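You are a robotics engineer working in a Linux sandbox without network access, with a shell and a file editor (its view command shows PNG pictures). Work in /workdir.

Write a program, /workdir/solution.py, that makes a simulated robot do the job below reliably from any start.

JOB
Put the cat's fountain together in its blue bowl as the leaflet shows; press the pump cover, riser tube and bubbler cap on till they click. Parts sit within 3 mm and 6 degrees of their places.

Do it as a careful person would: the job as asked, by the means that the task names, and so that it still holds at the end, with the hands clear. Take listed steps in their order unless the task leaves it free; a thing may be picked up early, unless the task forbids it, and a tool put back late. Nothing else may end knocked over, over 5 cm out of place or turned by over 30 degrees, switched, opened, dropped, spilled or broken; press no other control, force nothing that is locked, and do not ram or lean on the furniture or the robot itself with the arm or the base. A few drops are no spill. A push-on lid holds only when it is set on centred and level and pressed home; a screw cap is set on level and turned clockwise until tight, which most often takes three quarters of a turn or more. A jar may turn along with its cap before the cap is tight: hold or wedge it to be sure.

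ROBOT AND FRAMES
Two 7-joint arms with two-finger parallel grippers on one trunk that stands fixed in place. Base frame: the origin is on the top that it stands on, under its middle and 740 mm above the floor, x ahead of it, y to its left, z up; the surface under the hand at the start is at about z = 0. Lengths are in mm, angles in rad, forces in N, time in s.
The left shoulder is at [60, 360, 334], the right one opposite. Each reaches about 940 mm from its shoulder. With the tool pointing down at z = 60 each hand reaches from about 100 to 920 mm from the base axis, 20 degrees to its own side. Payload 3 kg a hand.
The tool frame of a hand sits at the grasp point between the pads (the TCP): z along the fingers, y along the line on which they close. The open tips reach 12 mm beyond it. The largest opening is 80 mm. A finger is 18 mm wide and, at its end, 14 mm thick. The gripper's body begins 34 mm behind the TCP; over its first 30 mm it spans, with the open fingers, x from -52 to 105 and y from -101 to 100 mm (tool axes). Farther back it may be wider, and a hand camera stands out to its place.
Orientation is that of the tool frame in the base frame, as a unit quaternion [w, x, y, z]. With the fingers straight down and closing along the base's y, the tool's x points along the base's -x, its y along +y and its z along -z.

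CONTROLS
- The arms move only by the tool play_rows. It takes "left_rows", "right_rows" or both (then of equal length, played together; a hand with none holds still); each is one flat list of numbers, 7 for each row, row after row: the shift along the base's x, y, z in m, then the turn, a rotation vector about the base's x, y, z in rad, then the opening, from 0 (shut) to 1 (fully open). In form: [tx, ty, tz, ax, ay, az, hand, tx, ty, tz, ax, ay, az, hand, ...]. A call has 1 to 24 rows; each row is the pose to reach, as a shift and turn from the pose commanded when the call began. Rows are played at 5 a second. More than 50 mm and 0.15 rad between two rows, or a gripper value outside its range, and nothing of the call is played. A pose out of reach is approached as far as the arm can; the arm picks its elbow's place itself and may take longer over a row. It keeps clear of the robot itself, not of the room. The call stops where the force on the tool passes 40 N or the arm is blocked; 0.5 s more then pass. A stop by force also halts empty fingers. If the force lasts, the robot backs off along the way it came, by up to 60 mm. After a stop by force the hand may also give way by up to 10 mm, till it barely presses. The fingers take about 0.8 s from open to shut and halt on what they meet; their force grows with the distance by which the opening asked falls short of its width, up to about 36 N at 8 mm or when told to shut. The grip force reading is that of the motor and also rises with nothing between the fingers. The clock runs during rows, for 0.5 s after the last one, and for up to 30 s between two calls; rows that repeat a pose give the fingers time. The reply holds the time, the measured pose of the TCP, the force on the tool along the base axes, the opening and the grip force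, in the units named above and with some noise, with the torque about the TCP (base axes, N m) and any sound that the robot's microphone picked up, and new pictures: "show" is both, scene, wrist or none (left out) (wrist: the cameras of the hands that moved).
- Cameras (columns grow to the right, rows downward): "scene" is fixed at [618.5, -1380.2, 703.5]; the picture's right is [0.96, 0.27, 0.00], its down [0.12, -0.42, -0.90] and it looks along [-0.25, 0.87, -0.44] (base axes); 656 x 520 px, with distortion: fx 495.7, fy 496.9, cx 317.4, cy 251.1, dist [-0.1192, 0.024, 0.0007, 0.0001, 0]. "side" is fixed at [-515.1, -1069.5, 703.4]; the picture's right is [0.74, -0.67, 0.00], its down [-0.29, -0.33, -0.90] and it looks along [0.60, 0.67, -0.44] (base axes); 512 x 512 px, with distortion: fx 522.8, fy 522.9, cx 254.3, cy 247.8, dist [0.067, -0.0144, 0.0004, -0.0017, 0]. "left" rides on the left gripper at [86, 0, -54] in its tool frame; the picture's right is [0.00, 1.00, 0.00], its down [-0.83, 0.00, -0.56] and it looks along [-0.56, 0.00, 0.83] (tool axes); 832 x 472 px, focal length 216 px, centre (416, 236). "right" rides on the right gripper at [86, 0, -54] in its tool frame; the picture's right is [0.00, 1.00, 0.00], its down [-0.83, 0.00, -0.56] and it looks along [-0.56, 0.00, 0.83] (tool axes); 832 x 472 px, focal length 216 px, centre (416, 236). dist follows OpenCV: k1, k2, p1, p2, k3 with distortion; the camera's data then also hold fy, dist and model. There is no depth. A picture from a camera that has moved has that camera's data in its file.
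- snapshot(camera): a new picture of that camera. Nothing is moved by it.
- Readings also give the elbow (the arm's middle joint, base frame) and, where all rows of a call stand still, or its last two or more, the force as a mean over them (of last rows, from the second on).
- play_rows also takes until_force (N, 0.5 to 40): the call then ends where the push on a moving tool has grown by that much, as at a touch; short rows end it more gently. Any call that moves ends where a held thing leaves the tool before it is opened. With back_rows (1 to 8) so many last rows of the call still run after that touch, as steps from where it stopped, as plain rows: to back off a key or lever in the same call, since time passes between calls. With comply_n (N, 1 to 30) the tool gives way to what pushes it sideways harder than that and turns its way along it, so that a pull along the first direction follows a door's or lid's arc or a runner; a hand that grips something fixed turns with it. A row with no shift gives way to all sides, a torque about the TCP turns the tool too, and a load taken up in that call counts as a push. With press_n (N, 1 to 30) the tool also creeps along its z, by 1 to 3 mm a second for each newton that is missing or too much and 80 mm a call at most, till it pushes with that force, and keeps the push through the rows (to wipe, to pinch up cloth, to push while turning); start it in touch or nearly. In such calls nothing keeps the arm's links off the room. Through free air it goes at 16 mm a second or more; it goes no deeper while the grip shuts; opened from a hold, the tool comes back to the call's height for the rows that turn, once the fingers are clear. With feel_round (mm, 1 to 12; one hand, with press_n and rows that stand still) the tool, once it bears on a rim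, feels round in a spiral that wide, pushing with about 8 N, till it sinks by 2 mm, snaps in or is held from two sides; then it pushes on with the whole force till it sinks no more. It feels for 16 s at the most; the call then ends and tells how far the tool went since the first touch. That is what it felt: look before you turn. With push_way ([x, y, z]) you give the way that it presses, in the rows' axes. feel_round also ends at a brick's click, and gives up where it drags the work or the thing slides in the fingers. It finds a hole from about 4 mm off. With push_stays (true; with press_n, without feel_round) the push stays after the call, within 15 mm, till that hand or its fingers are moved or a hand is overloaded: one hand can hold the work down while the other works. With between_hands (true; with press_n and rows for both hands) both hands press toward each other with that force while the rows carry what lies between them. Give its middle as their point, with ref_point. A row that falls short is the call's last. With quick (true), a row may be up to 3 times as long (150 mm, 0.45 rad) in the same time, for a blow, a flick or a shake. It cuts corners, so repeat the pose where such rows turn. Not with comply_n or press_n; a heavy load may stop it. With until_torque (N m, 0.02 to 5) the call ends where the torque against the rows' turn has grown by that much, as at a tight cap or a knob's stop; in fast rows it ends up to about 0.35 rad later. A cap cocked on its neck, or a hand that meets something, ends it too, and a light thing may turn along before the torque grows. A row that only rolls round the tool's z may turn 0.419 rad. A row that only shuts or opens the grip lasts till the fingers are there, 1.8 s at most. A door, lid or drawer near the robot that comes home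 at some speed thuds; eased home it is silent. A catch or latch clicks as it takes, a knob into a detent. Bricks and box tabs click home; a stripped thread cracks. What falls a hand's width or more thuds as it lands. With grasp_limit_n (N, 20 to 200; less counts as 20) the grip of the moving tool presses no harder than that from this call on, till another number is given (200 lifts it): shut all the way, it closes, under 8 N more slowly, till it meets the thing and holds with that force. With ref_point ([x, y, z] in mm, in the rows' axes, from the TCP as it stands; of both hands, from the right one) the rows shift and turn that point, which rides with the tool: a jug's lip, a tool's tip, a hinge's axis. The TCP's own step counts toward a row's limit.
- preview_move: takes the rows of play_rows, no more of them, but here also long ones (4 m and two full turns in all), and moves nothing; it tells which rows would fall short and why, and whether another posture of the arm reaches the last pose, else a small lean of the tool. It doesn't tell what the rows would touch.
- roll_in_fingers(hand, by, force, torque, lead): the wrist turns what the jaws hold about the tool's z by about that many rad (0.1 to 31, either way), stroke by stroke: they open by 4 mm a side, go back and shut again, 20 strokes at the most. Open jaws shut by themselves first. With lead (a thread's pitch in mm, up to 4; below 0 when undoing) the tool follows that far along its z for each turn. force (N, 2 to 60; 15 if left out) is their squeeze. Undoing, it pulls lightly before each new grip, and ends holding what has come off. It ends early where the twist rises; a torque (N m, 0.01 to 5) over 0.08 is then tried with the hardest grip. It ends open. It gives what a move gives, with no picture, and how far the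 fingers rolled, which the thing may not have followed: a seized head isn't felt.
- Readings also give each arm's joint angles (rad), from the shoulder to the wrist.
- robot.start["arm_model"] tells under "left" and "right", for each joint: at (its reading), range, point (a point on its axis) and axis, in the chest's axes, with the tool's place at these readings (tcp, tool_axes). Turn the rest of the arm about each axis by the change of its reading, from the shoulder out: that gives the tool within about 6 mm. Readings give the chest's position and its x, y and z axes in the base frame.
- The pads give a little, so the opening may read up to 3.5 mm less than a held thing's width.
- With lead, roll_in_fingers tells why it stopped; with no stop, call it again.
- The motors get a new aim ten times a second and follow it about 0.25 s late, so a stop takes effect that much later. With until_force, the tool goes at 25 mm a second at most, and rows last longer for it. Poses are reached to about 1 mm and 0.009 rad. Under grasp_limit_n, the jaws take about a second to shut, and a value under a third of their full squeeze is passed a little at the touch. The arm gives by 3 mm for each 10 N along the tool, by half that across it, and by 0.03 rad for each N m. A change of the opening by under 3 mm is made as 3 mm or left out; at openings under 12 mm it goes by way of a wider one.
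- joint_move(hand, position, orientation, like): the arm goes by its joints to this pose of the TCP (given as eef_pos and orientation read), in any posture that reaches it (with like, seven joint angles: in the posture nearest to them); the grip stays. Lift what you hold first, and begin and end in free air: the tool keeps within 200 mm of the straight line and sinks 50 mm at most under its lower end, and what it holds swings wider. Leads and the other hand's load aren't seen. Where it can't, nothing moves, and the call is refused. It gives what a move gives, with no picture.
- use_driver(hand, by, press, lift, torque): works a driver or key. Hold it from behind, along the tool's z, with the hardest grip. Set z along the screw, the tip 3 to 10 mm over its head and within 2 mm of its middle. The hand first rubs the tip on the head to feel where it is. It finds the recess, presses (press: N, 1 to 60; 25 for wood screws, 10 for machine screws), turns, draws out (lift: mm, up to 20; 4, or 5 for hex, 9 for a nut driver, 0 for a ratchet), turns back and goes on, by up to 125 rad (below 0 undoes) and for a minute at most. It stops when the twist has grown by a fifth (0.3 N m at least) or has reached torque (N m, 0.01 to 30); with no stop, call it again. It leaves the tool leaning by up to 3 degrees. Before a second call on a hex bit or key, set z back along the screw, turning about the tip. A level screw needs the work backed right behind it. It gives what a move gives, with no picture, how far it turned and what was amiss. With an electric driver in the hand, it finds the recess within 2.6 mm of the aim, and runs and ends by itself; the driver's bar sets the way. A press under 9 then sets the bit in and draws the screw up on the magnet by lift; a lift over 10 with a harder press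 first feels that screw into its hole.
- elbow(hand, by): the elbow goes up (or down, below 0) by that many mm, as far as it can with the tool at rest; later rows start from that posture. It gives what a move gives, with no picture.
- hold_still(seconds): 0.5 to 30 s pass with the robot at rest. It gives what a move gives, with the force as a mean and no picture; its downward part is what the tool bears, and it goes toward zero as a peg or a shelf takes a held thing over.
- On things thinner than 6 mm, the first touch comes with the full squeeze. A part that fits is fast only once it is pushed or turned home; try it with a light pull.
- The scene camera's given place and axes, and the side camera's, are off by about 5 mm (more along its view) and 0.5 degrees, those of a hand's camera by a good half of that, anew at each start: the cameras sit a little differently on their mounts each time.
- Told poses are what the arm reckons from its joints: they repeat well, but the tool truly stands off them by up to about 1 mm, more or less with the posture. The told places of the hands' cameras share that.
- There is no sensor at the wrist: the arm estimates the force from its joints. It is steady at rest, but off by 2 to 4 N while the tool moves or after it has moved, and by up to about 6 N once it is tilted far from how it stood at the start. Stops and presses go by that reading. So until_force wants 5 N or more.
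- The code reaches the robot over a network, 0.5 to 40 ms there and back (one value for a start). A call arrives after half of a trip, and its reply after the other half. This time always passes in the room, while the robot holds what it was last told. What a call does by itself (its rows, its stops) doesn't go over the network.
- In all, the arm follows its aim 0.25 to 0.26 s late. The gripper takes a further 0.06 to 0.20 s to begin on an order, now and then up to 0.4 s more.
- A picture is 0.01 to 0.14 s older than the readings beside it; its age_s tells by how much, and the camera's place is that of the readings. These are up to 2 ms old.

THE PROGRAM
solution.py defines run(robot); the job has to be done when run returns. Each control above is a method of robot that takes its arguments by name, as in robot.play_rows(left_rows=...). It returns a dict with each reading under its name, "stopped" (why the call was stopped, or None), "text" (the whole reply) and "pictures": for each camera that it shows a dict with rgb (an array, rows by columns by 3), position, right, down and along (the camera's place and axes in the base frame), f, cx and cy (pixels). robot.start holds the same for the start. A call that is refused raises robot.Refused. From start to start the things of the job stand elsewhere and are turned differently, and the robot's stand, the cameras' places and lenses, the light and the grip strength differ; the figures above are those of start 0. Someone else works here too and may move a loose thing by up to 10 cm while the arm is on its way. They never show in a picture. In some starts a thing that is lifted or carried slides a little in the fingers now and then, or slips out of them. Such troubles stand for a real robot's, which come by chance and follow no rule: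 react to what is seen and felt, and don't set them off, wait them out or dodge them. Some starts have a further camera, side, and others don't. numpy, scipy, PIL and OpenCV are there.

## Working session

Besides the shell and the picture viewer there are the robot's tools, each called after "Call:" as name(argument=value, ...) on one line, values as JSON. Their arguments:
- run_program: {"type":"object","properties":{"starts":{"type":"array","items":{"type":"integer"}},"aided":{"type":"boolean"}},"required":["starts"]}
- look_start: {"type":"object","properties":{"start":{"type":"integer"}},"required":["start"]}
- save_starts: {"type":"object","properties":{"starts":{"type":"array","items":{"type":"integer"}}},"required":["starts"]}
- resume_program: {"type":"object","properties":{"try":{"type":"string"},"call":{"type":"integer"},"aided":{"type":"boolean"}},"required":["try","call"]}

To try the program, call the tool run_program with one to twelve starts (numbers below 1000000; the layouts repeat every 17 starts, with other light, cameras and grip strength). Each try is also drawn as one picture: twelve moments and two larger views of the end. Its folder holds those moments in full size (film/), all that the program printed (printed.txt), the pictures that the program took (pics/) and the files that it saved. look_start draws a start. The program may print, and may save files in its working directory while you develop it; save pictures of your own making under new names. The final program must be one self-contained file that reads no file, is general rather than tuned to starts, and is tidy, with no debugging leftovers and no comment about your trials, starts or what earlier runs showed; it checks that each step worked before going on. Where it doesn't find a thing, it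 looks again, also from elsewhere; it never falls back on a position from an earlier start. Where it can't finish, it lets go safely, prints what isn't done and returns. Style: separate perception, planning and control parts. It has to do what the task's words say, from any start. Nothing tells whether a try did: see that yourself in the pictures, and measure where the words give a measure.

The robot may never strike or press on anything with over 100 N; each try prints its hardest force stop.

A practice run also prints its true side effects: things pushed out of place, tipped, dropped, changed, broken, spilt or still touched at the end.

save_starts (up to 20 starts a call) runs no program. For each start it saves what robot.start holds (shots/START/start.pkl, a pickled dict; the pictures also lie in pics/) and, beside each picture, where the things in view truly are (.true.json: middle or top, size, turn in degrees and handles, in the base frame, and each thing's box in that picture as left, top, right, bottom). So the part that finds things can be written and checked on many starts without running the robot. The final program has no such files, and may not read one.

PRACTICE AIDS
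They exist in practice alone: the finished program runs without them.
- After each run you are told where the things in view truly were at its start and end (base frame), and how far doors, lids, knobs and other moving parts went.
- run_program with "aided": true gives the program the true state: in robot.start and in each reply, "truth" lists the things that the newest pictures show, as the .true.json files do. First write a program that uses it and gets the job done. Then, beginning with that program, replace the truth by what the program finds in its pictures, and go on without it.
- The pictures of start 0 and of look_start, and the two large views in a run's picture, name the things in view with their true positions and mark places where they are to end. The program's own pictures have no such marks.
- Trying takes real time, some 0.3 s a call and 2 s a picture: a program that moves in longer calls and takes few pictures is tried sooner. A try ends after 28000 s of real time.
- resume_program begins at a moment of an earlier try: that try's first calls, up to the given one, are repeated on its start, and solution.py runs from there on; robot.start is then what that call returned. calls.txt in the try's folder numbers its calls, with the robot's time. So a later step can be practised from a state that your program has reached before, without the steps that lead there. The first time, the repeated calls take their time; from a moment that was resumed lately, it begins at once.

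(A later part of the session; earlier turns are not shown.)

```bash
cd /workdir && cat src/d1_plan.py; ls runs/044_start514 | head -30; cat dev/lg.sh; cat dev/core.py
```

```text
# ======================================================================================
# Planning
# ======================================================================================

class Kinematics:
    """Closed-form kinematics of one arm; its posture is left free by sampling the last joint."""
    UPPER_ARM = np.array([82.5, 0.0, 316.0])
    FOREARM = np.array([-82.5, 0.0, 384.0])
    WRIST_TO_TCP = np.array([-88.0, 0.0, 207.0])

    def __init__(self, model, chest):
        self.shoulder = np.add(model["point"][0], chest)
        self.low, self.high = np.array(model["range"]).T
        self.signs = np.ones(7)
        self.signs[::2] = np.sign(model["axis"][0][2])

    def links(self, joints):
        """Axes and origin of the seven links, for an array of postures."""
        angles = np.asarray(joints, float) * self.signs
        axes = [turn_about(2, angles[..., 0])]
        for k in range(1, 7):
            axes.append(axes[-1] @ turn_about(1 if k % 2 else 2, angles[..., k]))
        elbow = self.shoulder + axes[2] @ self.UPPER_ARM
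        wrist = elbow + axes[3] @ self.FOREARM
        shoulder = np.broadcast_to(self.shoulder, elbow.shape)
        tcp = wrist + axes[5] @ self.WRIST_TO_TCP
        return list(zip(axes, [shoulder, shoulder, elbow, elbow, wrist, wrist, tcp]))

    def tool(self, joints):
        axes, at = self.links(joints)[-1]
        return Pose(at, axes)

    def room_in_joints(self, joints):
        return np.minimum(joints - self.low, self.high - joints).min(axis=-1)

    def postures(self, pose, samples=160):
        """Postures within the joint ranges that bring the tool to a pose."""
        q7 = np.linspace(self.low[6], self.high[6], samples) * self.signs[6]
        wrist_axes = pose.axes @ turn_about(2, -q7)
        to_shoulder = self.shoulder - pose.at + wrist_axes @ self.WRIST_TO_TCP
        seen = np.einsum("nji,nj->ni", wrist_axes, to_shoulder)
        upper, fore = np.linalg.norm(self.UPPER_ARM), np.linalg.norm(self.FOREARM)
        kink = np.arctan2(*self.UPPER_ARM[::2]) - np.arctan2(*self.FOREARM[::2])
        found = []
        with np.errstate(invalid="ignore"):
            q4 = kink + np.arccos(((seen ** 2).sum(1) - upper ** 2 - fore ** 2) / (2 * upper * fore))
            wanted = -(turn_about(1, -q4) @ self.UPPER_ARM + self.FOREARM)
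            spread = np.arccos(wanted[:, 2] / np.hypot(seen[:, 0], seen[:, 2]))
            for wrist_side in (1, -1):
                q6 = np.arctan2(-seen[:, 0], seen[:, 2]) + wrist_side * spread
                q6 = (q6 + np.pi / 2) % (2 * np.pi) - np.pi / 2
                bent = np.einsum("nij,nj->ni", turn_about(1, q6), seen)
                q5 = np.angle(np.exp(1j * (np.arctan2(wanted[:, 1], wanted[:, 0])
                                           - np.arctan2(bent[:, 1], bent[:, 0]))))
                arm = wrist_axes @ turn_about(1, -q6) @ turn_about(2, -q5) @ turn_about(1, -q4)
                for side in (1, -1):
                    q1 = np.arctan2(side * arm[:, 1, 2], side * arm[:, 0, 2])
                    q2 = side * np.arccos(arm[:, 2, 2])
                    q3 = np.arctan2(side * arm[:, 2, 1], -side * arm[:, 2, 0])
                    found.append(np.c_[q1, q2, q3, q4, q5, q6, q7] * self.signs)
        found = np.vstack(found)
        return found[self.room_in_joints(found) > 0]


PALM_EDGES = np.vstack([np.linspace((x, -102, -36), (x, 102, -36), 48) for x in (-19, 19)])
HAND_POINTS = np.vstack([
    box_edges((-19, -102, -115), (19, 102, -36), 14),
    PALM_EDGES,
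    *(np.linspace((x, 0, -36), (x, 0, -115), 18) for x in (-19, 19)),
    box_edges((-53, -16, -85), (-28, 16, -46), 7),
    box_edges((-13, -13, -13), (13, 13, 13), 7) @ turn_about(1, 0.593) + (93, 0, -66),
    np.linspace((30, 0, -90), (78, 0, -66), 12),
])
FINGER_POINTS = np.vstack([box_edges(low, high, 8) for low, high in FINGER_BOXES])

# Balls that cover the arm: link, centre in the link's frame, radius.
ARM_BALLS = np.array([
    (0, 0, 0, -160, 62), (0, 0, -10, -110, 62), (0, 0, -45, -60, 60), (0, 0, -72, 0, 64),
    (1, 0, 72, 0, 64), (1, 0, 45, 60, 60), (1, 0, 10, 110, 60), (1, 0, 0, 170, 60),
    (2, -82, 0, -100, 56), (2, -55, 30, -50, 56), (2, 0, 55, 0, 58),
    (3, 0, -55, 0, 58), (3, -55, -30, 55, 56), (3, -82, 0, 100, 56),
    (4, 0, 0, -230, 57), (4, 0, 30, -190, 46), (4, 0, 75, -130, 36), (4, 0, 85, -70, 38),
    (4, 0, 80, 0, 54), (4, 0, 35, 0, 54),
    (5, 0, -5, 0, 54), (5, -45, 0, 0, 54), (5, -88, 0, -30, 52), (5, -88, 0, 20, 50),
    (6, 0, 0, -140, 50), (6, 0, -70, -132, 28)], float)


def hand_points(opening):
    """Points on the gripper, in the tool frame."""
    finger = FINGER_POINTS + (0, opening / 2, 0)
    return np.vstack([HAND_POINTS, finger, finger * (1, -1, 1)])


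def arm_balls(kinematics, joints):
    """The centres of the balls, for an array of postures."""
    return np.concatenate([ARM_BALLS[ARM_BALLS[:, 0] == link, 1:4] @ axes.swapaxes(-1, -2) + at[..., None, :]
                           for link, (axes, at) in enumerate(kinematics.links(joints))], axis=-2)


def gap_between(centres, radii, other_centres, other_radii):
    """For each posture, the smallest gap between two sets of balls."""
    spans = np.linalg.norm(centres[:, :, None] - other_centres[..., None, :, :], axis=-1)
    return (spans - other_radii - np.reshape(radii, (-1, 1))).min(axis=(1, 2))


def solid(x, y, radius, top, bottom=-100.0):
    """An upright cylinder, as a row of the obstacle table."""
    return x, y, -1000.0, radius, bottom, top


def gap_to_rings(points, rings):
    """Distance from each point to the nearest upright ring (x, y, inner, outer, bottom, top)."""
    xs, ys, zs = np.ascontiguousarray(np.moveaxis(points, -1, 0), np.float32)
    nearest = np.full(xs.shape, np.inf, np.float32)
    for x, y, inner, outer, bottom, top in np.asarray(rings, np.float32):
        out = np.sqrt((xs - x) ** 2 + (ys - y) ** 2)
        across, upward = np.maximum(inner - out, out - outer), np.maximum(bottom - zs, zs - top)
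        outside = np.sqrt(np.maximum(across, 0) ** 2 + np.maximum(upward, 0) ** 2)
        nearest = np.minimum(nearest, outside + np.minimum(np.maximum(across, upward), 0))
    return nearest


WIDE_GAP, NARROW_GAP = 25.0, 12.0


@dataclass
class Surroundings:
    """What an arm must keep clear of, and the shape that it has meanwhile."""
    rings: list
    leaflet_x: float
    other_arm: np.ndarray
    hand: np.ndarray
    travel_gap: float = WIDE_GAP
    floor: float = 0.0


class Planner:
    """Postures and collision-free ways for one arm."""
    FINGER_MARGIN, LINK_MARGIN = 1.9, 4.0
    LEAFLET_HEIGHT = 270.0
    LEAFLET_NORMAL = np.array([-0.87, 0.0, 0.49])
    MAST = [solid(0, 0, 60, 130), solid(-40, 0, 50, 400), solid(-100, 0, 50, 950)]

    def __init__(self, kinematics):
        self.kinematics = kinematics
        x, y, _ = kinematics.shoulder
        self.foot_centre = np.array([x + 5.5, y + 6.2, 0])
        self.foot = [solid(*self.foot_centre[:2], 96.5, 161, 32), solid(x, y, 80, 40), solid(x - 60, y, 100, 100)]
        self.random = np.random.default_rng(0)
        self.refused = []

    def _gap_to_room(self, points, around):
        leaflet = np.maximum((points - (around.leaflet_x, 0, 0)) @ self.LEAFLET_NORMAL,
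                             points[..., 2] - self.LEAFLET_HEIGHT)
        return np.minimum(gap_to_rings(points, around.rings + self.MAST), leaflet)

    def hand_gaps(self, poses, around):
        """For each tool pose, the hand's gap to the room and to the arm's foot.

        The palm is too long to sink into any ring, so for it they count as filled.
        """
        points, palms = (np.stack([pose.to_outer(part) for pose in poses]) for part in (around.hand, PALM_EDGES))
        filled = [solid(x, y, outer, top) for x, y, _, outer, _, top in around.rings] + self.MAST
        room = np.hstack([self._gap_to_room(points, around), points[..., 2] - around.floor, gap_to_rings(palms, filled)])
        foot = gap_to_rings(points, self.foot) - self.FINGER_MARGIN * (around.hand[:, 2] > -30)
        return room.min(1), foot.min(1)

    @staticmethod
    def _shoulder_gaps(balls):
        """For each posture, the gap that the wrist leaves to the shoulder, beyond what the robot insists on."""
        link, radii = ARM_BALLS[:, 0], ARM_BALLS[:, 4] + np.where(ARM_BALLS[:, 0] == 4, 20, 10)
        return gap_between(balls[:, link >= 4], radii[link >= 4], balls[:, link <= 1], ARM_BALLS[link <= 1, 4])

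    def arm_gaps(self, joints, around):
        """For each posture, the gaps of the links to all else, and of the hand to the upper arm."""
        balls, radii = arm_balls(self.kinematics, joints), ARM_BALLS[:, 4]
        outer, root = ARM_BALLS[:, 0] >= 2, ARM_BALLS[:, 0] <= 1
        axes, at = self.kinematics.links(joints)[-1]
        hand = around.hand[::4] @ axes.transpose(0, 2, 1) + at[:, None]
        return np.column_stack([
            (self._gap_to_room(balls[:, outer], around) - radii[outer]).min(1) - self.LINK_MARGIN,
            (balls[:, outer, 2] - around.floor - radii[outer]).min(1),
            (gap_to_rings(balls[:, outer], self.foot) - radii[outer]).min(1),
            self._shoulder_gaps(balls),
            gap_between(hand, 10, balls[:, root], radii[root]),
            gap_between(balls[:, outer], radii[outer], around.other_arm, 110.0),
            *(200 * (np.abs(joints - refused)[:, 1:6].max(1) - 0.15) for refused in self.refused)])

    def gaps(self, joints, around):
        """For each posture, the gaps of the hand and of the links, each kind in its own column."""
        axes, at = self.kinematics.links(joints)[-1]
        points = around.hand @ axes.transpose(0, 2, 1) + at[:, None]
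        return np.column_stack([self._gap_to_room(points, around).min(1), points[..., 2].min(1) - around.floor,
                                gap_to_rings(points, self.foot).min(1), self.arm_gaps(joints, around)])

    def posture_for(self, poses, around, near):
        """The best posture at the first pose from which the arm can follow the others.

        Returns its merit and its joints, or None.
        """
        chain = [self.kinematics.postures(poses[0])]
        steady = np.ones(len(chain[0]), bool)
        for pose in poses[1:]:
            options = self.kinematics.postures(pose)
            if not len(options) or not len(chain[0]):
                return None
            change = np.linalg.norm(chain[-1][:, None] - options, axis=-1)
            steady &= change.min(1) < 0.8
            chain.append(options[change.argmin(1)])
        chain = np.stack(chain, 1)[steady]
        room = self.kinematics.room_in_joints(chain).min(1)
        merit = (100 * np.minimum(room, 0.25) - 10 * np.abs(chain[:, 0, 1])
                 - np.linalg.norm((chain[:, 0] - near) * (4, 4, 4, 4, 5, 4, 1), axis=1))
        free = self._shoulder_gaps(arm_balls(self.kinematics, chain.reshape(-1, 7))).reshape(chain.shape[:2]) > 0
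        best = [k for k in np.argsort(-merit) if room[k] > 0.02 and free[k].all()][:60:2]
        if not best:
            return None
        gaps = self.arm_gaps(chain[best].reshape(-1, 7), around).reshape(len(best), -1).min(1)
        merit = np.where(gaps > 0, merit[best] + 0.7 * np.minimum(gaps, 30), -np.inf)
        k = merit.argmax()
        return (merit[k], chain[best[k], 0]) if gaps[k] > 0 else None

    def best_path(self, paths, around, near, least_gap=1.5):
        """Among several paths of the tool, the best that is clear: (its index, the first posture)."""
        if not paths:
            return None
        found = []
        last_room, last_foot = self.hand_gaps([path[-1] for path in paths], around)
        for index, path in enumerate(paths):
            if last_room[index] < least_gap or last_foot[index] < 0.5:
                continue
            room, foot = (gaps.min() for gaps in self.hand_gaps(path, around))
            choice = room >= least_gap and foot >= 0.5 and self.posture_for(path[:-1:4] + path[-1:], around, near)
            if choice:
                found.append((choice[0] + 1.5 * min(room, 15) + min(foot, 10), index, choice[1]))
        return next(((index, joints) for _, index, joints in sorted(found, reverse=True)[:3]
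                     if self._within_reach(joints, around, near)), None)

    def _within_reach(self, joints, around, near):
        """A posture close to something may lie in a pocket into which no way leads."""
        return (self.arm_gaps(joints[None], around)[0, 0] > NARROW_GAP
                or self.route(near, joints, replace(around, travel_gap=NARROW_GAP)))

    def route(self, start, goal, around, level=False):
        """Postures to pass on a clear way between two postures, or None.

        Near an end that is tight, the way may be as tight.  With level, the tool keeps its lean
        and stays low, so that what it holds remains upright.
        """
        nodes = np.array([start, goal])
        ends = [self.kinematics.tool(joints) for joints in nodes]
        end_gaps = self.gaps(nodes, around)
        tight_ends = np.minimum(end_gaps, np.maximum(end_gaps.min(1, keepdims=True), 5))
        ceiling = max(pose.at[2] for pose in ends) + 80

        def clear(way):
            axes, at = self.kinematics.links(way)[-1]
            if level and (at[:, 2].max() > ceiling or (axes[:, 2] @ ends[0].axes[2]).min() < 0.9):
                return False
            leeway = 40 * np.abs(way[:, None] - nodes[:2]).max(-1, keepdims=True) + tight_ends - 2
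            return (self.gaps(way, around) >= np.minimum(leeway.min(1), around.travel_gap)).all()

        verdicts = {}
        for _ in range(5):
            way = self._shortest_way(nodes, clear, verdicts)
            if way:
                return way
            more = [self._level_posture(start, goal, *ends) if level else self._any_posture(start, goal)
                    for _ in range(40)]
            nodes = np.vstack([nodes, *(joints for joints in more if joints is not None and clear(joints[None]))])
        return None

    def _any_posture(self, start, goal):
        joints = start + self.random.random() * (goal - start)
        joints += self.random.normal(size=7) * self.random.uniform(0.1, 0.7)
        return np.clip(joints, self.kinematics.low + 0.08, self.kinematics.high - 0.08)

    def _level_posture(self, start, goal, first, last):
        share = np.clip(self.random.uniform(-0.2, 1.2), 0, 1)
        between = start + share * (goal - start)
        at = first.at + share * (last.at - first.at)
        at[:2] += self.random.normal(size=2) * self.random.uniform(0, 70)
        at[2] = self.random.uniform(at[2], max(first.at[2], last.at[2]) + 45)
        turn = heading_of(self.kinematics.tool(between).axes) - heading_of(first.axes) + 0.3 * self.random.normal()
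        options = self.kinematics.postures(Pose(at, turn_about(2, turn) @ first.axes), 60)
        options = options[self.kinematics.room_in_joints(options) > 0.04]
        return options[np.linalg.norm(options - between, axis=1).argmin()] if len(options) else None

    def _shortest_way(self, nodes, clear, verdicts):
        """The shortest clear way from the first node to the second; steps are checked only as needed."""
        tools = self.kinematics.links(nodes)[-1][1]
        lengths = (0.3 + np.linalg.norm((nodes[:, None] - nodes) * (1, 1, 1, 1, 1, 1, 0.3), axis=-1) ** 1.3
                   + np.linalg.norm(tools[:, None] - tools, axis=-1) / 200)
        for _ in range(200):
            for step in (step for step, good in verdicts.items() if not good):
                lengths[step] = lengths[step[::-1]] = np.inf
            before, way = dijkstra(lengths, indices=1, return_predecessors=True)[1], [0]
            if before[0] < 0:
                return None
            while way[-1] != 1:
                way.append(before[way[-1]])
            for step in zip(way, way[1:]):
                if step not in verdicts:
                    a, b = nodes[list(step)]
                    verdicts[step] = all(clear(np.linspace(a, b, count))
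                                         for count in (5, int(np.abs(a - b).max() / 0.03) + 2))
                if not verdicts[step]:
                    break
            else:
                return list(nodes[way[1:]])
        return None
calls.txt
film
film.png
log.txt
pics
printed.txt
s003_look_from_motor.pkl
s003_look_from_motor.png
s005_look_from_motor.pkl
s005_look_from_motor.png
s007_look_from_motor.pkl
s007_look_from_motor.png
s009_look_from_motor.pkl
s009_look_from_motor.png
s011_look_from_motor.pkl
s011_look_from_motor.png
s015_look_from_motor.pkl
s015_look_from_motor.png
s017_look_from_motor.pkl
s017_look_from_motor.png
s019_look_from_motor.pkl
s019_look_from_motor.png
s021_look_from_motor.pkl
s021_look_from_motor.png
s025_fetch_motor.pkl
s025_fetch_motor.png
s032_aim_motor.pkl
s032_aim_motor.png
s034_aim_motor.pkl
s034_aim_motor.png
#!/bin/bash
# short log: notes and calls with options.  usage: lg.sh RUNPREFIX [width]
f=runs/$1/log.txt
grep -v -e ' snapshot ' $f | grep -e '#' -e '{' -e REFUSED -e stopped -e heard -e short | sed -E "s/ q \[[^]]*\] F/ F/; s/play_rows r //; s/  +/ /g; s/\[ /[/g; s/'//g; s/, push_way: \[0, 0, -1\]//" | cut -c1-${2:-200}
import glob,pickle,time,sys
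sys.path.insert(0,"/workdir")
for _f in sorted(glob.glob('/workdir/src/*.py')): exec(compile(open(_f).read(),_f,'exec'))
np.set_printoptions(precision=2,suppress=True,linewidth=170)
def mountp(m): return Pose(np.array(m[:3],float),Rotation.from_rotvec(np.array(m[3:6])/100).as_matrix())
def m6(p): return np.r_[p.at,100*Rotation.from_matrix(p.axes).as_rotvec()]
def view(f,mount=None):
    f=f[:-4];d=pickle.load(open(f+'.pkl','rb'));c=d['cam'];c['rgb']=cv2.imread(f+'.png')[:,:,::-1].copy();h=d.get('hand','right')
    v=View(c,Pose(np.array(d[h+'_eef_pos']),Rotation.from_quat(np.roll(d[h+'_orientation'],-1)).as_matrix()),d[h+'_grip_width'],mount or d.get('mount') and mountp(d['mount']) or Pose(np.zeros(3)));v.d=d;v.name=f;return v
def zoom(v,target,span,draws=(),n=380,gam=1):
    a=np.asarray(target,float)-v.camera.at;D=np.linalg.norm(a);a/=D
    r=unit(np.cross(a,[0,0,1.]));cam=Pose(v.camera.at,np.c_[r,np.cross(a,r),a]);f=n*D/span
    x,y=np.meshgrid(np.arange(n)-n/2+.5,np.arange(n)-n/2+.5)
    im=sample(v.rgb,v.project(cam.to_outer(np.stack([x,y,0*x+f],-1))));im=(255*(np.clip(im,0,255)/255.)**gam).astype(np.uint8)
    for k,t in enumerate(draws):
        P=cam.to_inner(t.pose.to_outer(v.edges_of(t.kind.shape,t.pose,[d for d in draws if d is not t],spacing=span/50*v.focal/D)[0]))
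        for u in P[:,:2]/P[:,2:]*f+n/2-.5: cv2.circle(im,tuple(np.int32(np.round(u))),1,[(255,0,0),(0,255,0),(255,255,0),(0,255,255),(255,0,255)][k%5],-1)
    return im
def put(ims,k,out='/workdir/pics/a.png'):
    ims=[np.uint8(np.clip(i,0,255)) for i in ims]
    while len(ims)%k: ims.append(np.zeros_like(ims[0]))
    cv2.imwrite(out,np.vstack([np.hstack(ims[i:i+k]) for i in range(0,len(ims),k)])[:,:,::-1])
def tilt(p): return np.degrees(np.arccos(np.clip(p.axes[2,2],-1,1)))
KN={p.name:p for p in [BOWL,STAND]+STEPS}
```

```bash
cd /workdir && cat src/b_shape.py | sed -n 150,307p; cat dev/drop.py
```

```text
    @property
    def size(self):
        """How far it reaches from its middle, whichever way it lies."""
        return max(self.shape.radius, self.shape.height / 2)

    def centred(self, middle, heading, tilt):
        """Its pose with its middle at a point and its top tilted towards a heading."""
        axes = turn_about(2, heading) @ turn_about(1, tilt)
        return Pose(middle - self.shape.height / 2 * axes[:, 2], axes)

    def middle_height(self, tilt):
        """How high its middle is above its lowest point."""
        radii, heights = self.shape.body.corners.T
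        return ((self.shape.height / 2 - heights) * np.cos(tilt) + radii * abs(np.sin(tilt))).max()

    def resting(self, spot, heading, tilt):
        """Its pose when it rests on a spot."""
        return self.centred(spot + self.middle_height(tilt) * UP, heading, tilt)


@dataclass(frozen=True, eq=False)
class Part(Kind):
    """A part of the fountain: how it is held, and where it ends in the bowl."""
    width: float          # between the pads
    tips: float           # height of the fingers' lowest point over its foot
    entry: float          # height of its foot over the table where the fit begins
    seat: float           # height of its foot over the table when it is home
    guide: Kind           # the fitted thing that shows where it goes
    leans: tuple = (0,)   # of the tool, in degrees, in the order of choice
    rests: tuple = (0, 90, 180)  # the tilts at which it can come to rest, in degrees
    face: tuple = None    # the colour of its top, where that tells which way is up
    clicks: bool = False
    soft: bool = False

    @property
    def opening(self):
        return self.width + 12

    @property
    def rise(self):
        """How far above its grip the fingers are well clear of it."""
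        return max(22.0, self.shape.height - self.tips + 12)

    @property
    def tipping_angle(self):
        radii, heights = self.shape.body.corners.T
        return np.arctan2(radii[heights == 0].max(), self.shape.height / 2)

    def grip(self, lean):
        """The pose of the tool in the part's frame, for a lean in degrees."""
        lean = np.radians(lean)
        reach = FINGER_TIP * np.cos(lean) + FINGER_HALF_WIDTH * abs(np.sin(lean))
        return Pose((self.tips + reach) * UP, tool_axes(0.0, lean))

    def side_grip(self, lean, share, depth):
        """A grip from any side, for a lean in rad: some share up the part's wall, with its axis beyond the TCP."""
        radii, heights = self.shape.body.corners.T
        wall, axes = heights[np.abs(radii - self.width / 2) < 0.6], tool_axes(0.0, lean)
        return Pose((wall.min() + share * np.ptp(wall)) * UP - depth * axes[:, 2], axes)

    def slight_grip(self, lean, reach):
        """A high, leaning grip in which the fingers reach only so far past the part's axis."""
        lean = np.radians(lean)
        sine, cosine = abs(np.sin(lean)), np.cos(lean)
        back = FINGER_TIP * sine + FINGER_HALF_WIDTH * cosine - reach
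        lowest = self.tips + 3 - max(2 * FINGER_HALF_WIDTH * cosine - reach, 0) * sine / cosine
        return Pose(np.array([-back * np.sign(lean), 0, lowest + FINGER_TIP * cosine + FINGER_HALF_WIDTH * sine]),
                    tool_axes(0.0, lean))


@dataclass(frozen=True, eq=False)
class Thing:
    """A thing at a pose; support is the share of its edges that the pictures bore out."""
    kind: Kind
    pose: Pose
    support: float = 1.0

    @property
    def middle(self):
        return self.pose.to_outer(self.kind.shape.height / 2 * UP)

    @property
    def tilt(self):
        return np.arccos(np.clip(self.pose.axes[2, 2], -1, 1))

    @property
    def fallen(self):
        return self.tilt > 0.5

    @property
    def spot(self):
        """The place under its middle on which it rests."""
        return self.middle - self.kind.middle_height(self.tilt) * UP

    def shifted(self, shift):
        return replace(self, pose=self.pose.shifted(shift))

    def stood_at(self, height):
        """The same thing, exactly upright and with its foot at a height."""
        return replace(self, pose=upright((*self.pose.at[:2], height), yaw_of(self.pose)))

    def overlaps(self, other):
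        return apart(self.middle, other.middle) < self.kind.shape.radius + other.kind.shape.radius - 6


BOWL = Kind("bowl", BLUE,
            Shape((0, 0), (86, 0), (92, 10), (92, 57.6), (90.4, 60), (88.4, 60), (86.8, 58.8), (86.8, 36.2),
                  (77.8, 36.2), (77.8, 6.2), (19.5, 6.2), (19.5, 12.2), (17.3, 12.2), (16.4, 11), (16.4, 6.2),
                  (0, 6.2)),
            bulk=((92, 60),))
IN_BOWL = Pose(60 * UP, tool_axes(0.0))
TO_WALL = 77.0
STAND = Kind("impeller stand", WHITE, Shape((0, 0), (19, 0), (19, 4), (9, 4), (9, 11), (6.3, 11), (6.3, 4), (0, 4)),
             bulk=((19, 4), (9, 11)))
IN_STAND = upright((0, 0, 4))
WELL_AT = upright((55, 0, 0))
WELL_HOLES = Holes(2.7, [(0, 0, 3), *circle(12, 3, 6)])
RIB = Block((34, -1.2, 3), (85.5, 1.2, 6))
VANE = Block((2.6, -0.6, 18.2), (9.5, 0.6, 26.8))

MOTOR = Part("pump motor", BLACK,
             Shape((0, 0), (15, 0), (16, 1), (16, 18), (12.6, 18), (12.6, 21), (11.5, 22), (6.6, 22), (5.5, 20.8),
                   (5.5, 5.5), (0, 5.5)),
             bulk=((16, 22),), width=32, tips=11, entry=12, seat=6, guide=BOWL)
IMPELLER = Part("impeller", WHITE,
                Compound(Shape((0, 0), (5, 0), (5, 16.6), (9.3, 16.6), (9.3, 18.2), (2.7, 18.2), (2.7, 26.8),
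                               (0, 26.8)), 6, [(VANE, upright((0, 0, 0)))]),
                bulk=((9.5, 27),), width=19, tips=18.5, entry=28, seat=11.5, guide=MOTOR,
                leans=(0, 10, 15), rests=(0, 75, 90, 180))
COVER = Part("pump cover", GREY,
             Shape((13, 0), (16, 0), (16, 18), (15, 19), (6, 19), (6, 28), (5, 29), (3.9, 29), (3.9, 17), (13, 17)),
             bulk=((16, 19), (6, 29)), width=32, tips=5, entry=28, seat=24, guide=MOTOR,
             rests=(0, 90, 135, 180), clicks=True)
FOAM = Part("foam sleeve", BLACK, ring(20, 27.5, 0, 26),
            bulk=((27.5, 26),), width=55, tips=13, entry=12, seat=6, guide=BOWL,
            leans=(0, -10), rests=(0, 90), soft=True)
RISER = Part("riser tube", WHITE,
             Shape((6, 0), (9, 0), (9, 62), (6.3, 62.4), (6.3, 69), (5.3, 70), (3.7, 70), (3.7, 10)),
             bulk=((9, 70),), width=18, tips=33, entry=53, seat=43, guide=COVER, clicks=True)
HOLDER = Part("filter holder", WHITE,
              Compound(Shape((17.4, 0), (86.5, 0), (86.5, 3), (21.1, 3), (21.1, 22), (17.4, 22)), 2,
                       [(ring(20.6, 24, 3, 9.5), WELL_AT), (WELL_HOLES, WELL_AT),
                        (RIB, upright((0, 0, 0), np.pi / 3)), (RIB, upright((0, 0, 0), -np.pi / 3))]),
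              bulk=((86.5, 10), (21, 22)), width=42, tips=11.5, entry=60, seat=36, guide=BOWL,
              leans=(-47, -52), rests=(0,))
CARTRIDGE = Part("charcoal cartridge", GREEN, Shape((0, 0), (19, 0), (20, 1), (20, 14.6), (17.3, 16), (0, 16)),
                 bulk=((20, 16),), width=40, tips=8.8, entry=46, seat=39, guide=HOLDER,
                 leans=(15, 10, 20, 0), face=WHITE)
DISC = Part("drinking disc", STEEL,
            Shape((9.4, 0), (17, 0), (17, 3), (84, 3), (81, 6), (14, 6), (14, 22), (9.4, 22)),
            bulk=((84, 6), (14, 22)), width=28, tips=8, entry=105, seat=54, guide=RISER,
            leans=(-47, -52), rests=(0,))
CUP = Part("spout cup", PINK, Shape((9.4, 0), (14.4, 0), (27, 17.3), (27, 28), (12, 22.6), (12, 28), (9.4, 28)),
           bulk=((27, 28),), width=54, tips=12, entry=105, seat=76, guide=DISC,
           leans=(0, -10, 10), rests=(0, 54, 90, 180))
CAP = Part("bubbler cap", YELLOW, Shape((6.5, 0), (12, 0), (12, 12.3), (8, 16), (0, 16), (0, 10), (6.5, 10)),
           bulk=((12, 16),), width=24, tips=2.5, entry=113, seat=105, guide=CUP, clicks=True)
STEPS = [MOTOR, IMPELLER, COVER, FOAM, RISER, HOLDER, CARTRIDGE, CARTRIDGE, DISC, CUP, CAP]

# ---- development only: let parts fall on purpose, to practise the recovery ----
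DROPPED = []; DICE = np.random.default_rng(int(time.time() * 1000) % 100000)
_carry = Job.carry
def carry(s, station):
    n = len(s.table.fitted)
    if sys._getframe(1).f_code.co_name == 'install' and n not in DROPPED and n > FIRST and DICE.random() < SHARE.get(s.held.kind.name.split()[-1], 0.6):
        DROPPED.append(n)
        around = replace(s.handling.around(s.held.kind.width, held=s.held), travel_gap=12.0)
        way = s.planner.route(s.arm.joints, station.joints, around, True)
        if way:
            way = [s.arm.joints] + way; u = DICE.uniform(*ALONG) * (len(way) - 1); k = int(u)
            for q in way[1:k + 1] + [way[k] + (u - k) * (way[k + 1] - way[k])]: s.arm.move_joints(q)
            p = s.arm.pose; d = unit((station.frame.at - p.at) * (1, 1, 0))
            s.arm.opening = s.held.kind.width + 8
            s.arm.play([p.shifted(d * 8 * i + UP * i) for i in (1, 2, 3)])
            print('DROP', s.held.kind.name, p.at.round()); REC[0].note('DROP', s.held.kind.name, p.at.round())
            raise Trouble('dropped')
    return _carry(s, station)
Job.carry = carry
SHARE = {"holder": 0.6, "disc": 0.6, "motor": 0.5, "cover": 0.6, "impeller": 0.7, "sleeve": 0.7, "tube": 0.7, "cartridge": 0.7, "cup": 0.9, "cap": 0.9}; ALONG = (0.05, 0.85); FIRST = DICE.choice([0, 0, 3, 4, 6, 8])
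```

```bash
cd /workdir && grep -n -E '^ *(4[6-9][0-9]|50[0-5]) ' runs/044_start514/log.txt | cut -c1-260 | head -70; grep -n '#' runs/044_start514/log.txt | sed -n 1,200p | grep -i -E 'drop|trouble|foam' | cut -c1-200 | tail -50
```

```text
649:460 joint_move r t 662.7 [302.2, -495.8, 48.6] q [-0.91, 0.36, 0.58, 2.61, 2.41, -0.3, -0.7] F [0.7, 0.5, 0.0] w 52.9 20.2   
650:461 snapshot s461_set_down_sleeve
652:462 play_rows r t 664.1 [303.1, -498.4, 31.2] q [-0.84, 0.42, 0.51, 2.58, 2.36, -0.28, -0.65] F [0.3, 0.0, 1.2] w 52.9 20.8 {'until_force': 10}  
653:463 play_rows r t 665.9 [302.1, -497.6, 23.9] q [-0.79, 0.44, 0.46, 2.58, 2.34, -0.26, -0.62] F [0.8, -0.4, 0.4] w 52.9 20.9 {'until_force': 6} stopped in row 6 (right hand): the force on the tool changed by as much as was asked; the  
654:464 play_rows r t 666.8 [302.1, -497.6, 23.9] q [-0.79, 0.44, 0.46, 2.58, 2.34, -0.26, -0.62] F [0.5, -0.2, 0.4] w 67.0 0.0   
655:465 play_rows r t 667.9 [302.6, -498.2, 45.6] q [-0.94, 0.4, 0.6, 2.59, 2.4, -0.32, -0.7] F [0.1, -0.4, -1.1] w 67.0 0.1   
656:466 play_rows r t 671.0 [302.6, -498.4, 109.8] q [-1.32, 0.26, 0.93, 2.57, 2.68, -0.48, -1.03] F [-0.8, -0.4, -0.9] w 67.0 0.0 {'until_force': 15}  
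657:467 play_rows r t 672.1 [302.6, -498.4, 109.7] q [-1.32, 0.26, 0.93, 2.57, 2.68, -0.48, -1.03] F [-0.6, -0.3, -0.7] w 80.0 0.1   
659:468 joint_move r t 674.2 [409.2, -676.9, 140.0] q [-1.45, 0.17, 0.8, 2.52, 1.73, 0.12, -0.7] F [2.3, 0.4, -0.9] w 80.0 0.1   
660:469 joint_move r t 676.1 [396.0, -695.7, 172.5] q [-1.54, 0.09, 0.63, 2.47, 0.83, 0.71, -0.44] F [1.4, 0.5, -1.4] w 80.0 0.0   
661:470 joint_move r t 678.1 [182.9, -694.5, 187.8] q [-1.7, 0.01, 0.53, 2.43, -0.12, 1.29, -0.12] F [-2.6, -0.4, 1.2] w 80.0 0.1   
662:471 snapshot s471_look_from_sleeve
664:472 joint_move r t 679.7 [360.0, -711.0, 187.2] q [-1.22, 0.19, 0.53, 2.24, -0.59, 1.21, -0.56] F [-2.5, -1.3, 1.8] w 80.0 0.0   
665:473 snapshot s473_look_from_sleeve
667:474 joint_move r t 681.4 [360.5, -424.5, 187.6] q [-0.78, -0.14, 0.6, 2.58, 0.02, 1.26, -0.11] F [-2.1, -1.4, 2.4] w 80.0 0.0   
668:475 snapshot s475_look_from_sleeve
670:476 joint_move r t 683.1 [361.0, -118.6, 187.9] q [-0.2, 0.06, 0.75, 2.4, 0.26, 1.23, 0.38] F [-1.0, -2.0, 2.4] w 80.0 0.2   
671:477 snapshot s477_look_from_sleeve
673:478 joint_move r t 684.5 [183.0, -46.4, 187.6] q [0.12, -0.08, 1.02, 2.49, 0.16, 1.28, 0.06] F [0.3, -0.7, 1.7] w 80.0 0.1   
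674:479 snapshot s479_look_from_sleeve
677:480 play_rows r t 688.0 [183.4, -46.5, 187.4] q [0.12, -0.08, 1.02, 2.49, 0.16, 1.28, 0.07] F [0.1, -0.7, 1.6] w 67.0 0.1   
679:481 joint_move r t 690.1 [444.3, -225.3, 353.6] q [-0.01, -0.73, 0.39, 2.8, 0.46, 0.57, -0.47] F [1.8, 1.1, -0.9] w 67.0 0.0   
680:482 joint_move r t 691.7 [514.9, -343.9, 281.0] q [-0.26, -0.36, 0.39, 2.74, 1.13, 0.27, -0.58] F [2.2, 0.8, -0.8] w 67.0 0.2   
681:483 joint_move r t 693.3 [457.5, -490.8, 155.3] q [-0.51, -0.0, 0.39, 2.66, 1.81, 0.0, -0.68] F [3.5, 0.0, -0.7] w 67.0 0.1   
682:484 joint_move r t 694.9 [301.9, -496.5, 49.4] q [-0.9, 0.36, 0.56, 2.6, 2.43, -0.3, -0.71] F [-0.1, -0.6, 0.1] w 67.0 0.1   
683:485 snapshot s485_fetch_sleeve
685:486 play_rows r t 696.7 [302.0, -497.2, 23.4] q [-0.73, 0.42, 0.41, 2.6, 2.34, -0.22, -0.6] F [-0.1, 0.6, 0.3] w 67.0 0.0 {'until_force': 10}  
686:487 play_rows r t 697.8 [301.9, -497.2, 23.5] q [-0.73, 0.41, 0.41, 2.6, 2.34, -0.22, -0.6] F [0.1, 0.8, 0.6] w 46.1 4.1 {'grasp_limit_n': 40} stopped in row 1 (right hand): the held thing left the tool; the commanded pose is now the 
687:488 hold_still r t 700.3 [302.1, -497.2, 23.8] q [-0.73, 0.41, 0.41, 2.6, 2.34, -0.22, -0.6] F [0.2, 0.4, 0.7] w 46.1 19.4 {'seconds': 2.0}  
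688:489 hold_still r t 701.3 [302.1, -497.2, 23.7] q [-0.73, 0.41, 0.41, 2.6, 2.34, -0.22, -0.6] F [0.0, 0.4, 0.3] w 48.9 2.4 {'seconds': 0.5}  
689:490 hold_still r t 702.4 [302.1, -497.2, 23.7] q [-0.73, 0.41, 0.41, 2.6, 2.34, -0.22, -0.6] F [-0.1, 0.3, 0.1] w 48.8 2.0 {'seconds': 0.5}  
690:491 play_rows r t 703.3 [302.0, -497.2, 23.7] q [-0.73, 0.41, 0.41, 2.6, 2.34, -0.22, -0.6] F [-0.1, 0.5, 0.4] w 66.8 0.1   
691:492 play_rows r t 704.2 [302.0, -497.5, 23.4] q [-0.76, 0.42, 0.46, 2.62, 2.24, -0.22, -0.7] F [0.3, 0.0, 0.1] w 66.8 0.0 {'until_force': 10}  
692:493 play_rows r t 705.4 [302.4, -497.3, 23.3] q [-0.74, 0.41, 0.44, 2.62, 2.24, -0.22, -0.69] F [1.1, 0.6, 0.4] w 48.9 0.1 {'grasp_limit_n': 40} stopped in row 1 (right hand): the force on the tool passed its limit at 134 N (the readin 
693:494 hold_still r t 707.9 [302.4, -497.4, 23.2] q [-0.75, 0.41, 0.44, 2.62, 2.24, -0.22, -0.69] F [1.2, 0.4, 0.4] w 48.1 1.8 {'seconds': 2.0}  
694:495 hold_still r t 708.9 [302.4, -497.4, 23.2] q [-0.75, 0.41, 0.44, 2.62, 2.24, -0.22, -0.69] F [1.1, 0.6, 0.3] w 48.1 2.4 {'seconds': 0.5}  
695:496 hold_still r t 710.0 [302.4, -497.4, 23.2] q [-0.75, 0.41, 0.44, 2.62, 2.24, -0.22, -0.69] F [1.1, 0.5, 0.2] w 48.1 1.8 {'seconds': 0.5}  
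696:497 play_rows r t 711.3 [301.7, -497.4, 49.1] q [-0.93, 0.37, 0.59, 2.61, 2.4, -0.3, -0.69] F [0.3, 1.0, -1.0] w 48.1 1.8   
698:498 joint_move r t 712.7 [303.0, -497.5, 107.8] q [-1.24, 0.23, 0.84, 2.57, 2.73, -0.45, -1.09] F [-0.2, 0.1, 0.4] w 48.1 1.7   
699:499 joint_move r t 714.7 [308.1, -352.0, 92.8] q [-0.74, 0.21, 0.92, 2.69, 2.65, -0.36, -0.16] F [1.0, 0.4, 0.3] w 48.1 1.9   
700:500 snapshot s500_aim_sleeve
703:501 play_rows r t 718.1 [309.5, -352.5, 40.1] q [-0.29, 0.33, 0.53, 2.7, 2.34, -0.22, 0.22] F [0.3, 0.4, 0.3] w 52.9 19.0 {'until_force': 10}  
704:502 snapshot s502_aim_sleeve
707:503 play_rows r t 719.1 [309.3, -352.6, 35.0] q [-0.23, 0.34, 0.48, 2.71, 2.32, -0.2, 0.25] F [0.5, 0.7, 1.0] w 53.0 23.9   
708:504 play_rows r t 721.5 [309.4, -351.6, 26.3] q [-0.11, 0.36, 0.38, 2.7, 2.29, -0.17, 0.3] F [-2.1, 10.1, 22.5] w 53.0 23.4 {'until_force': 15} stopped in row 8 (right hand): the force on the tool changed by as much as was asked; the  
709:505 play_rows r t 722.4 [309.2, -351.3, 26.4] q [-0.12, 0.36, 0.38, 2.7, 2.29, -0.17, 0.3] F [2.3, -0.3, 1.5] w 63.1 0.0   
128:   # DROP impeller [ 256. -438.   69.]
129:   # !!!!! TROUBLE dropped | last: impel [ 213.9 -427.7   -0. ] tilt0.0 s0.84; impel [ 213.9 -427.7   -0. ] tilt0.0 s0.84
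251:   # DROP pump cover [ 256. -193.   71.]
252:   # !!!!! TROUBLE dropped | last: cover [ 233.4 -163.5    0. ] tilt0.0 s0.84; cover [ 233.4 -163.5    0. ] tilt0.0 s0.83
337:   # DROP foam sleeve [ 305. -503.   84.]
338:   # !!!!! TROUBLE dropped | last: sleev [ 222.  -569.9   -0.4] tilt0.0 s0.86; sleev [ 222.  -569.9   -0.4] tilt0.0 s0.86
419:   # !!!!! TROUBLE it has shifted too far in the fingers | last: bowl [ 308.2 -351.9    0. ] tilt0.0 s0.70; bowl [ 308.2 -351.9    0. ] tilt0.0 s0.70
475:   # !!!!! TROUBLE it has shifted too far in the fingers | last: bowl [ 308.2 -351.9   -0.1] tilt0.0 s0.68; bowl [ 308.2 -351.9   -0.1] tilt0.0 s0.68
532:   # !!!!! TROUBLE it has shifted too far in the fingers | last: bowl [ 308.3 -351.9   -0.1] tilt0.0 s0.70; bowl [ 308.2 -351.9   -0.1] tilt0.0 s0.70
588:   # !!!!! TROUBLE it has shifted too far in the fingers | last: bowl [ 308.1 -352.     0.1] tilt0.0 s0.71; bowl [ 308.1 -352.     0.1] tilt0.0 s0.71
645:   # !!!!! TROUBLE it has shifted too far in the fingers | last: bowl [ 308.2 -352.    -0.2] tilt0.0 s0.70; bowl [ 308.2 -352.    -0.2] tilt0.0 s0.70
```

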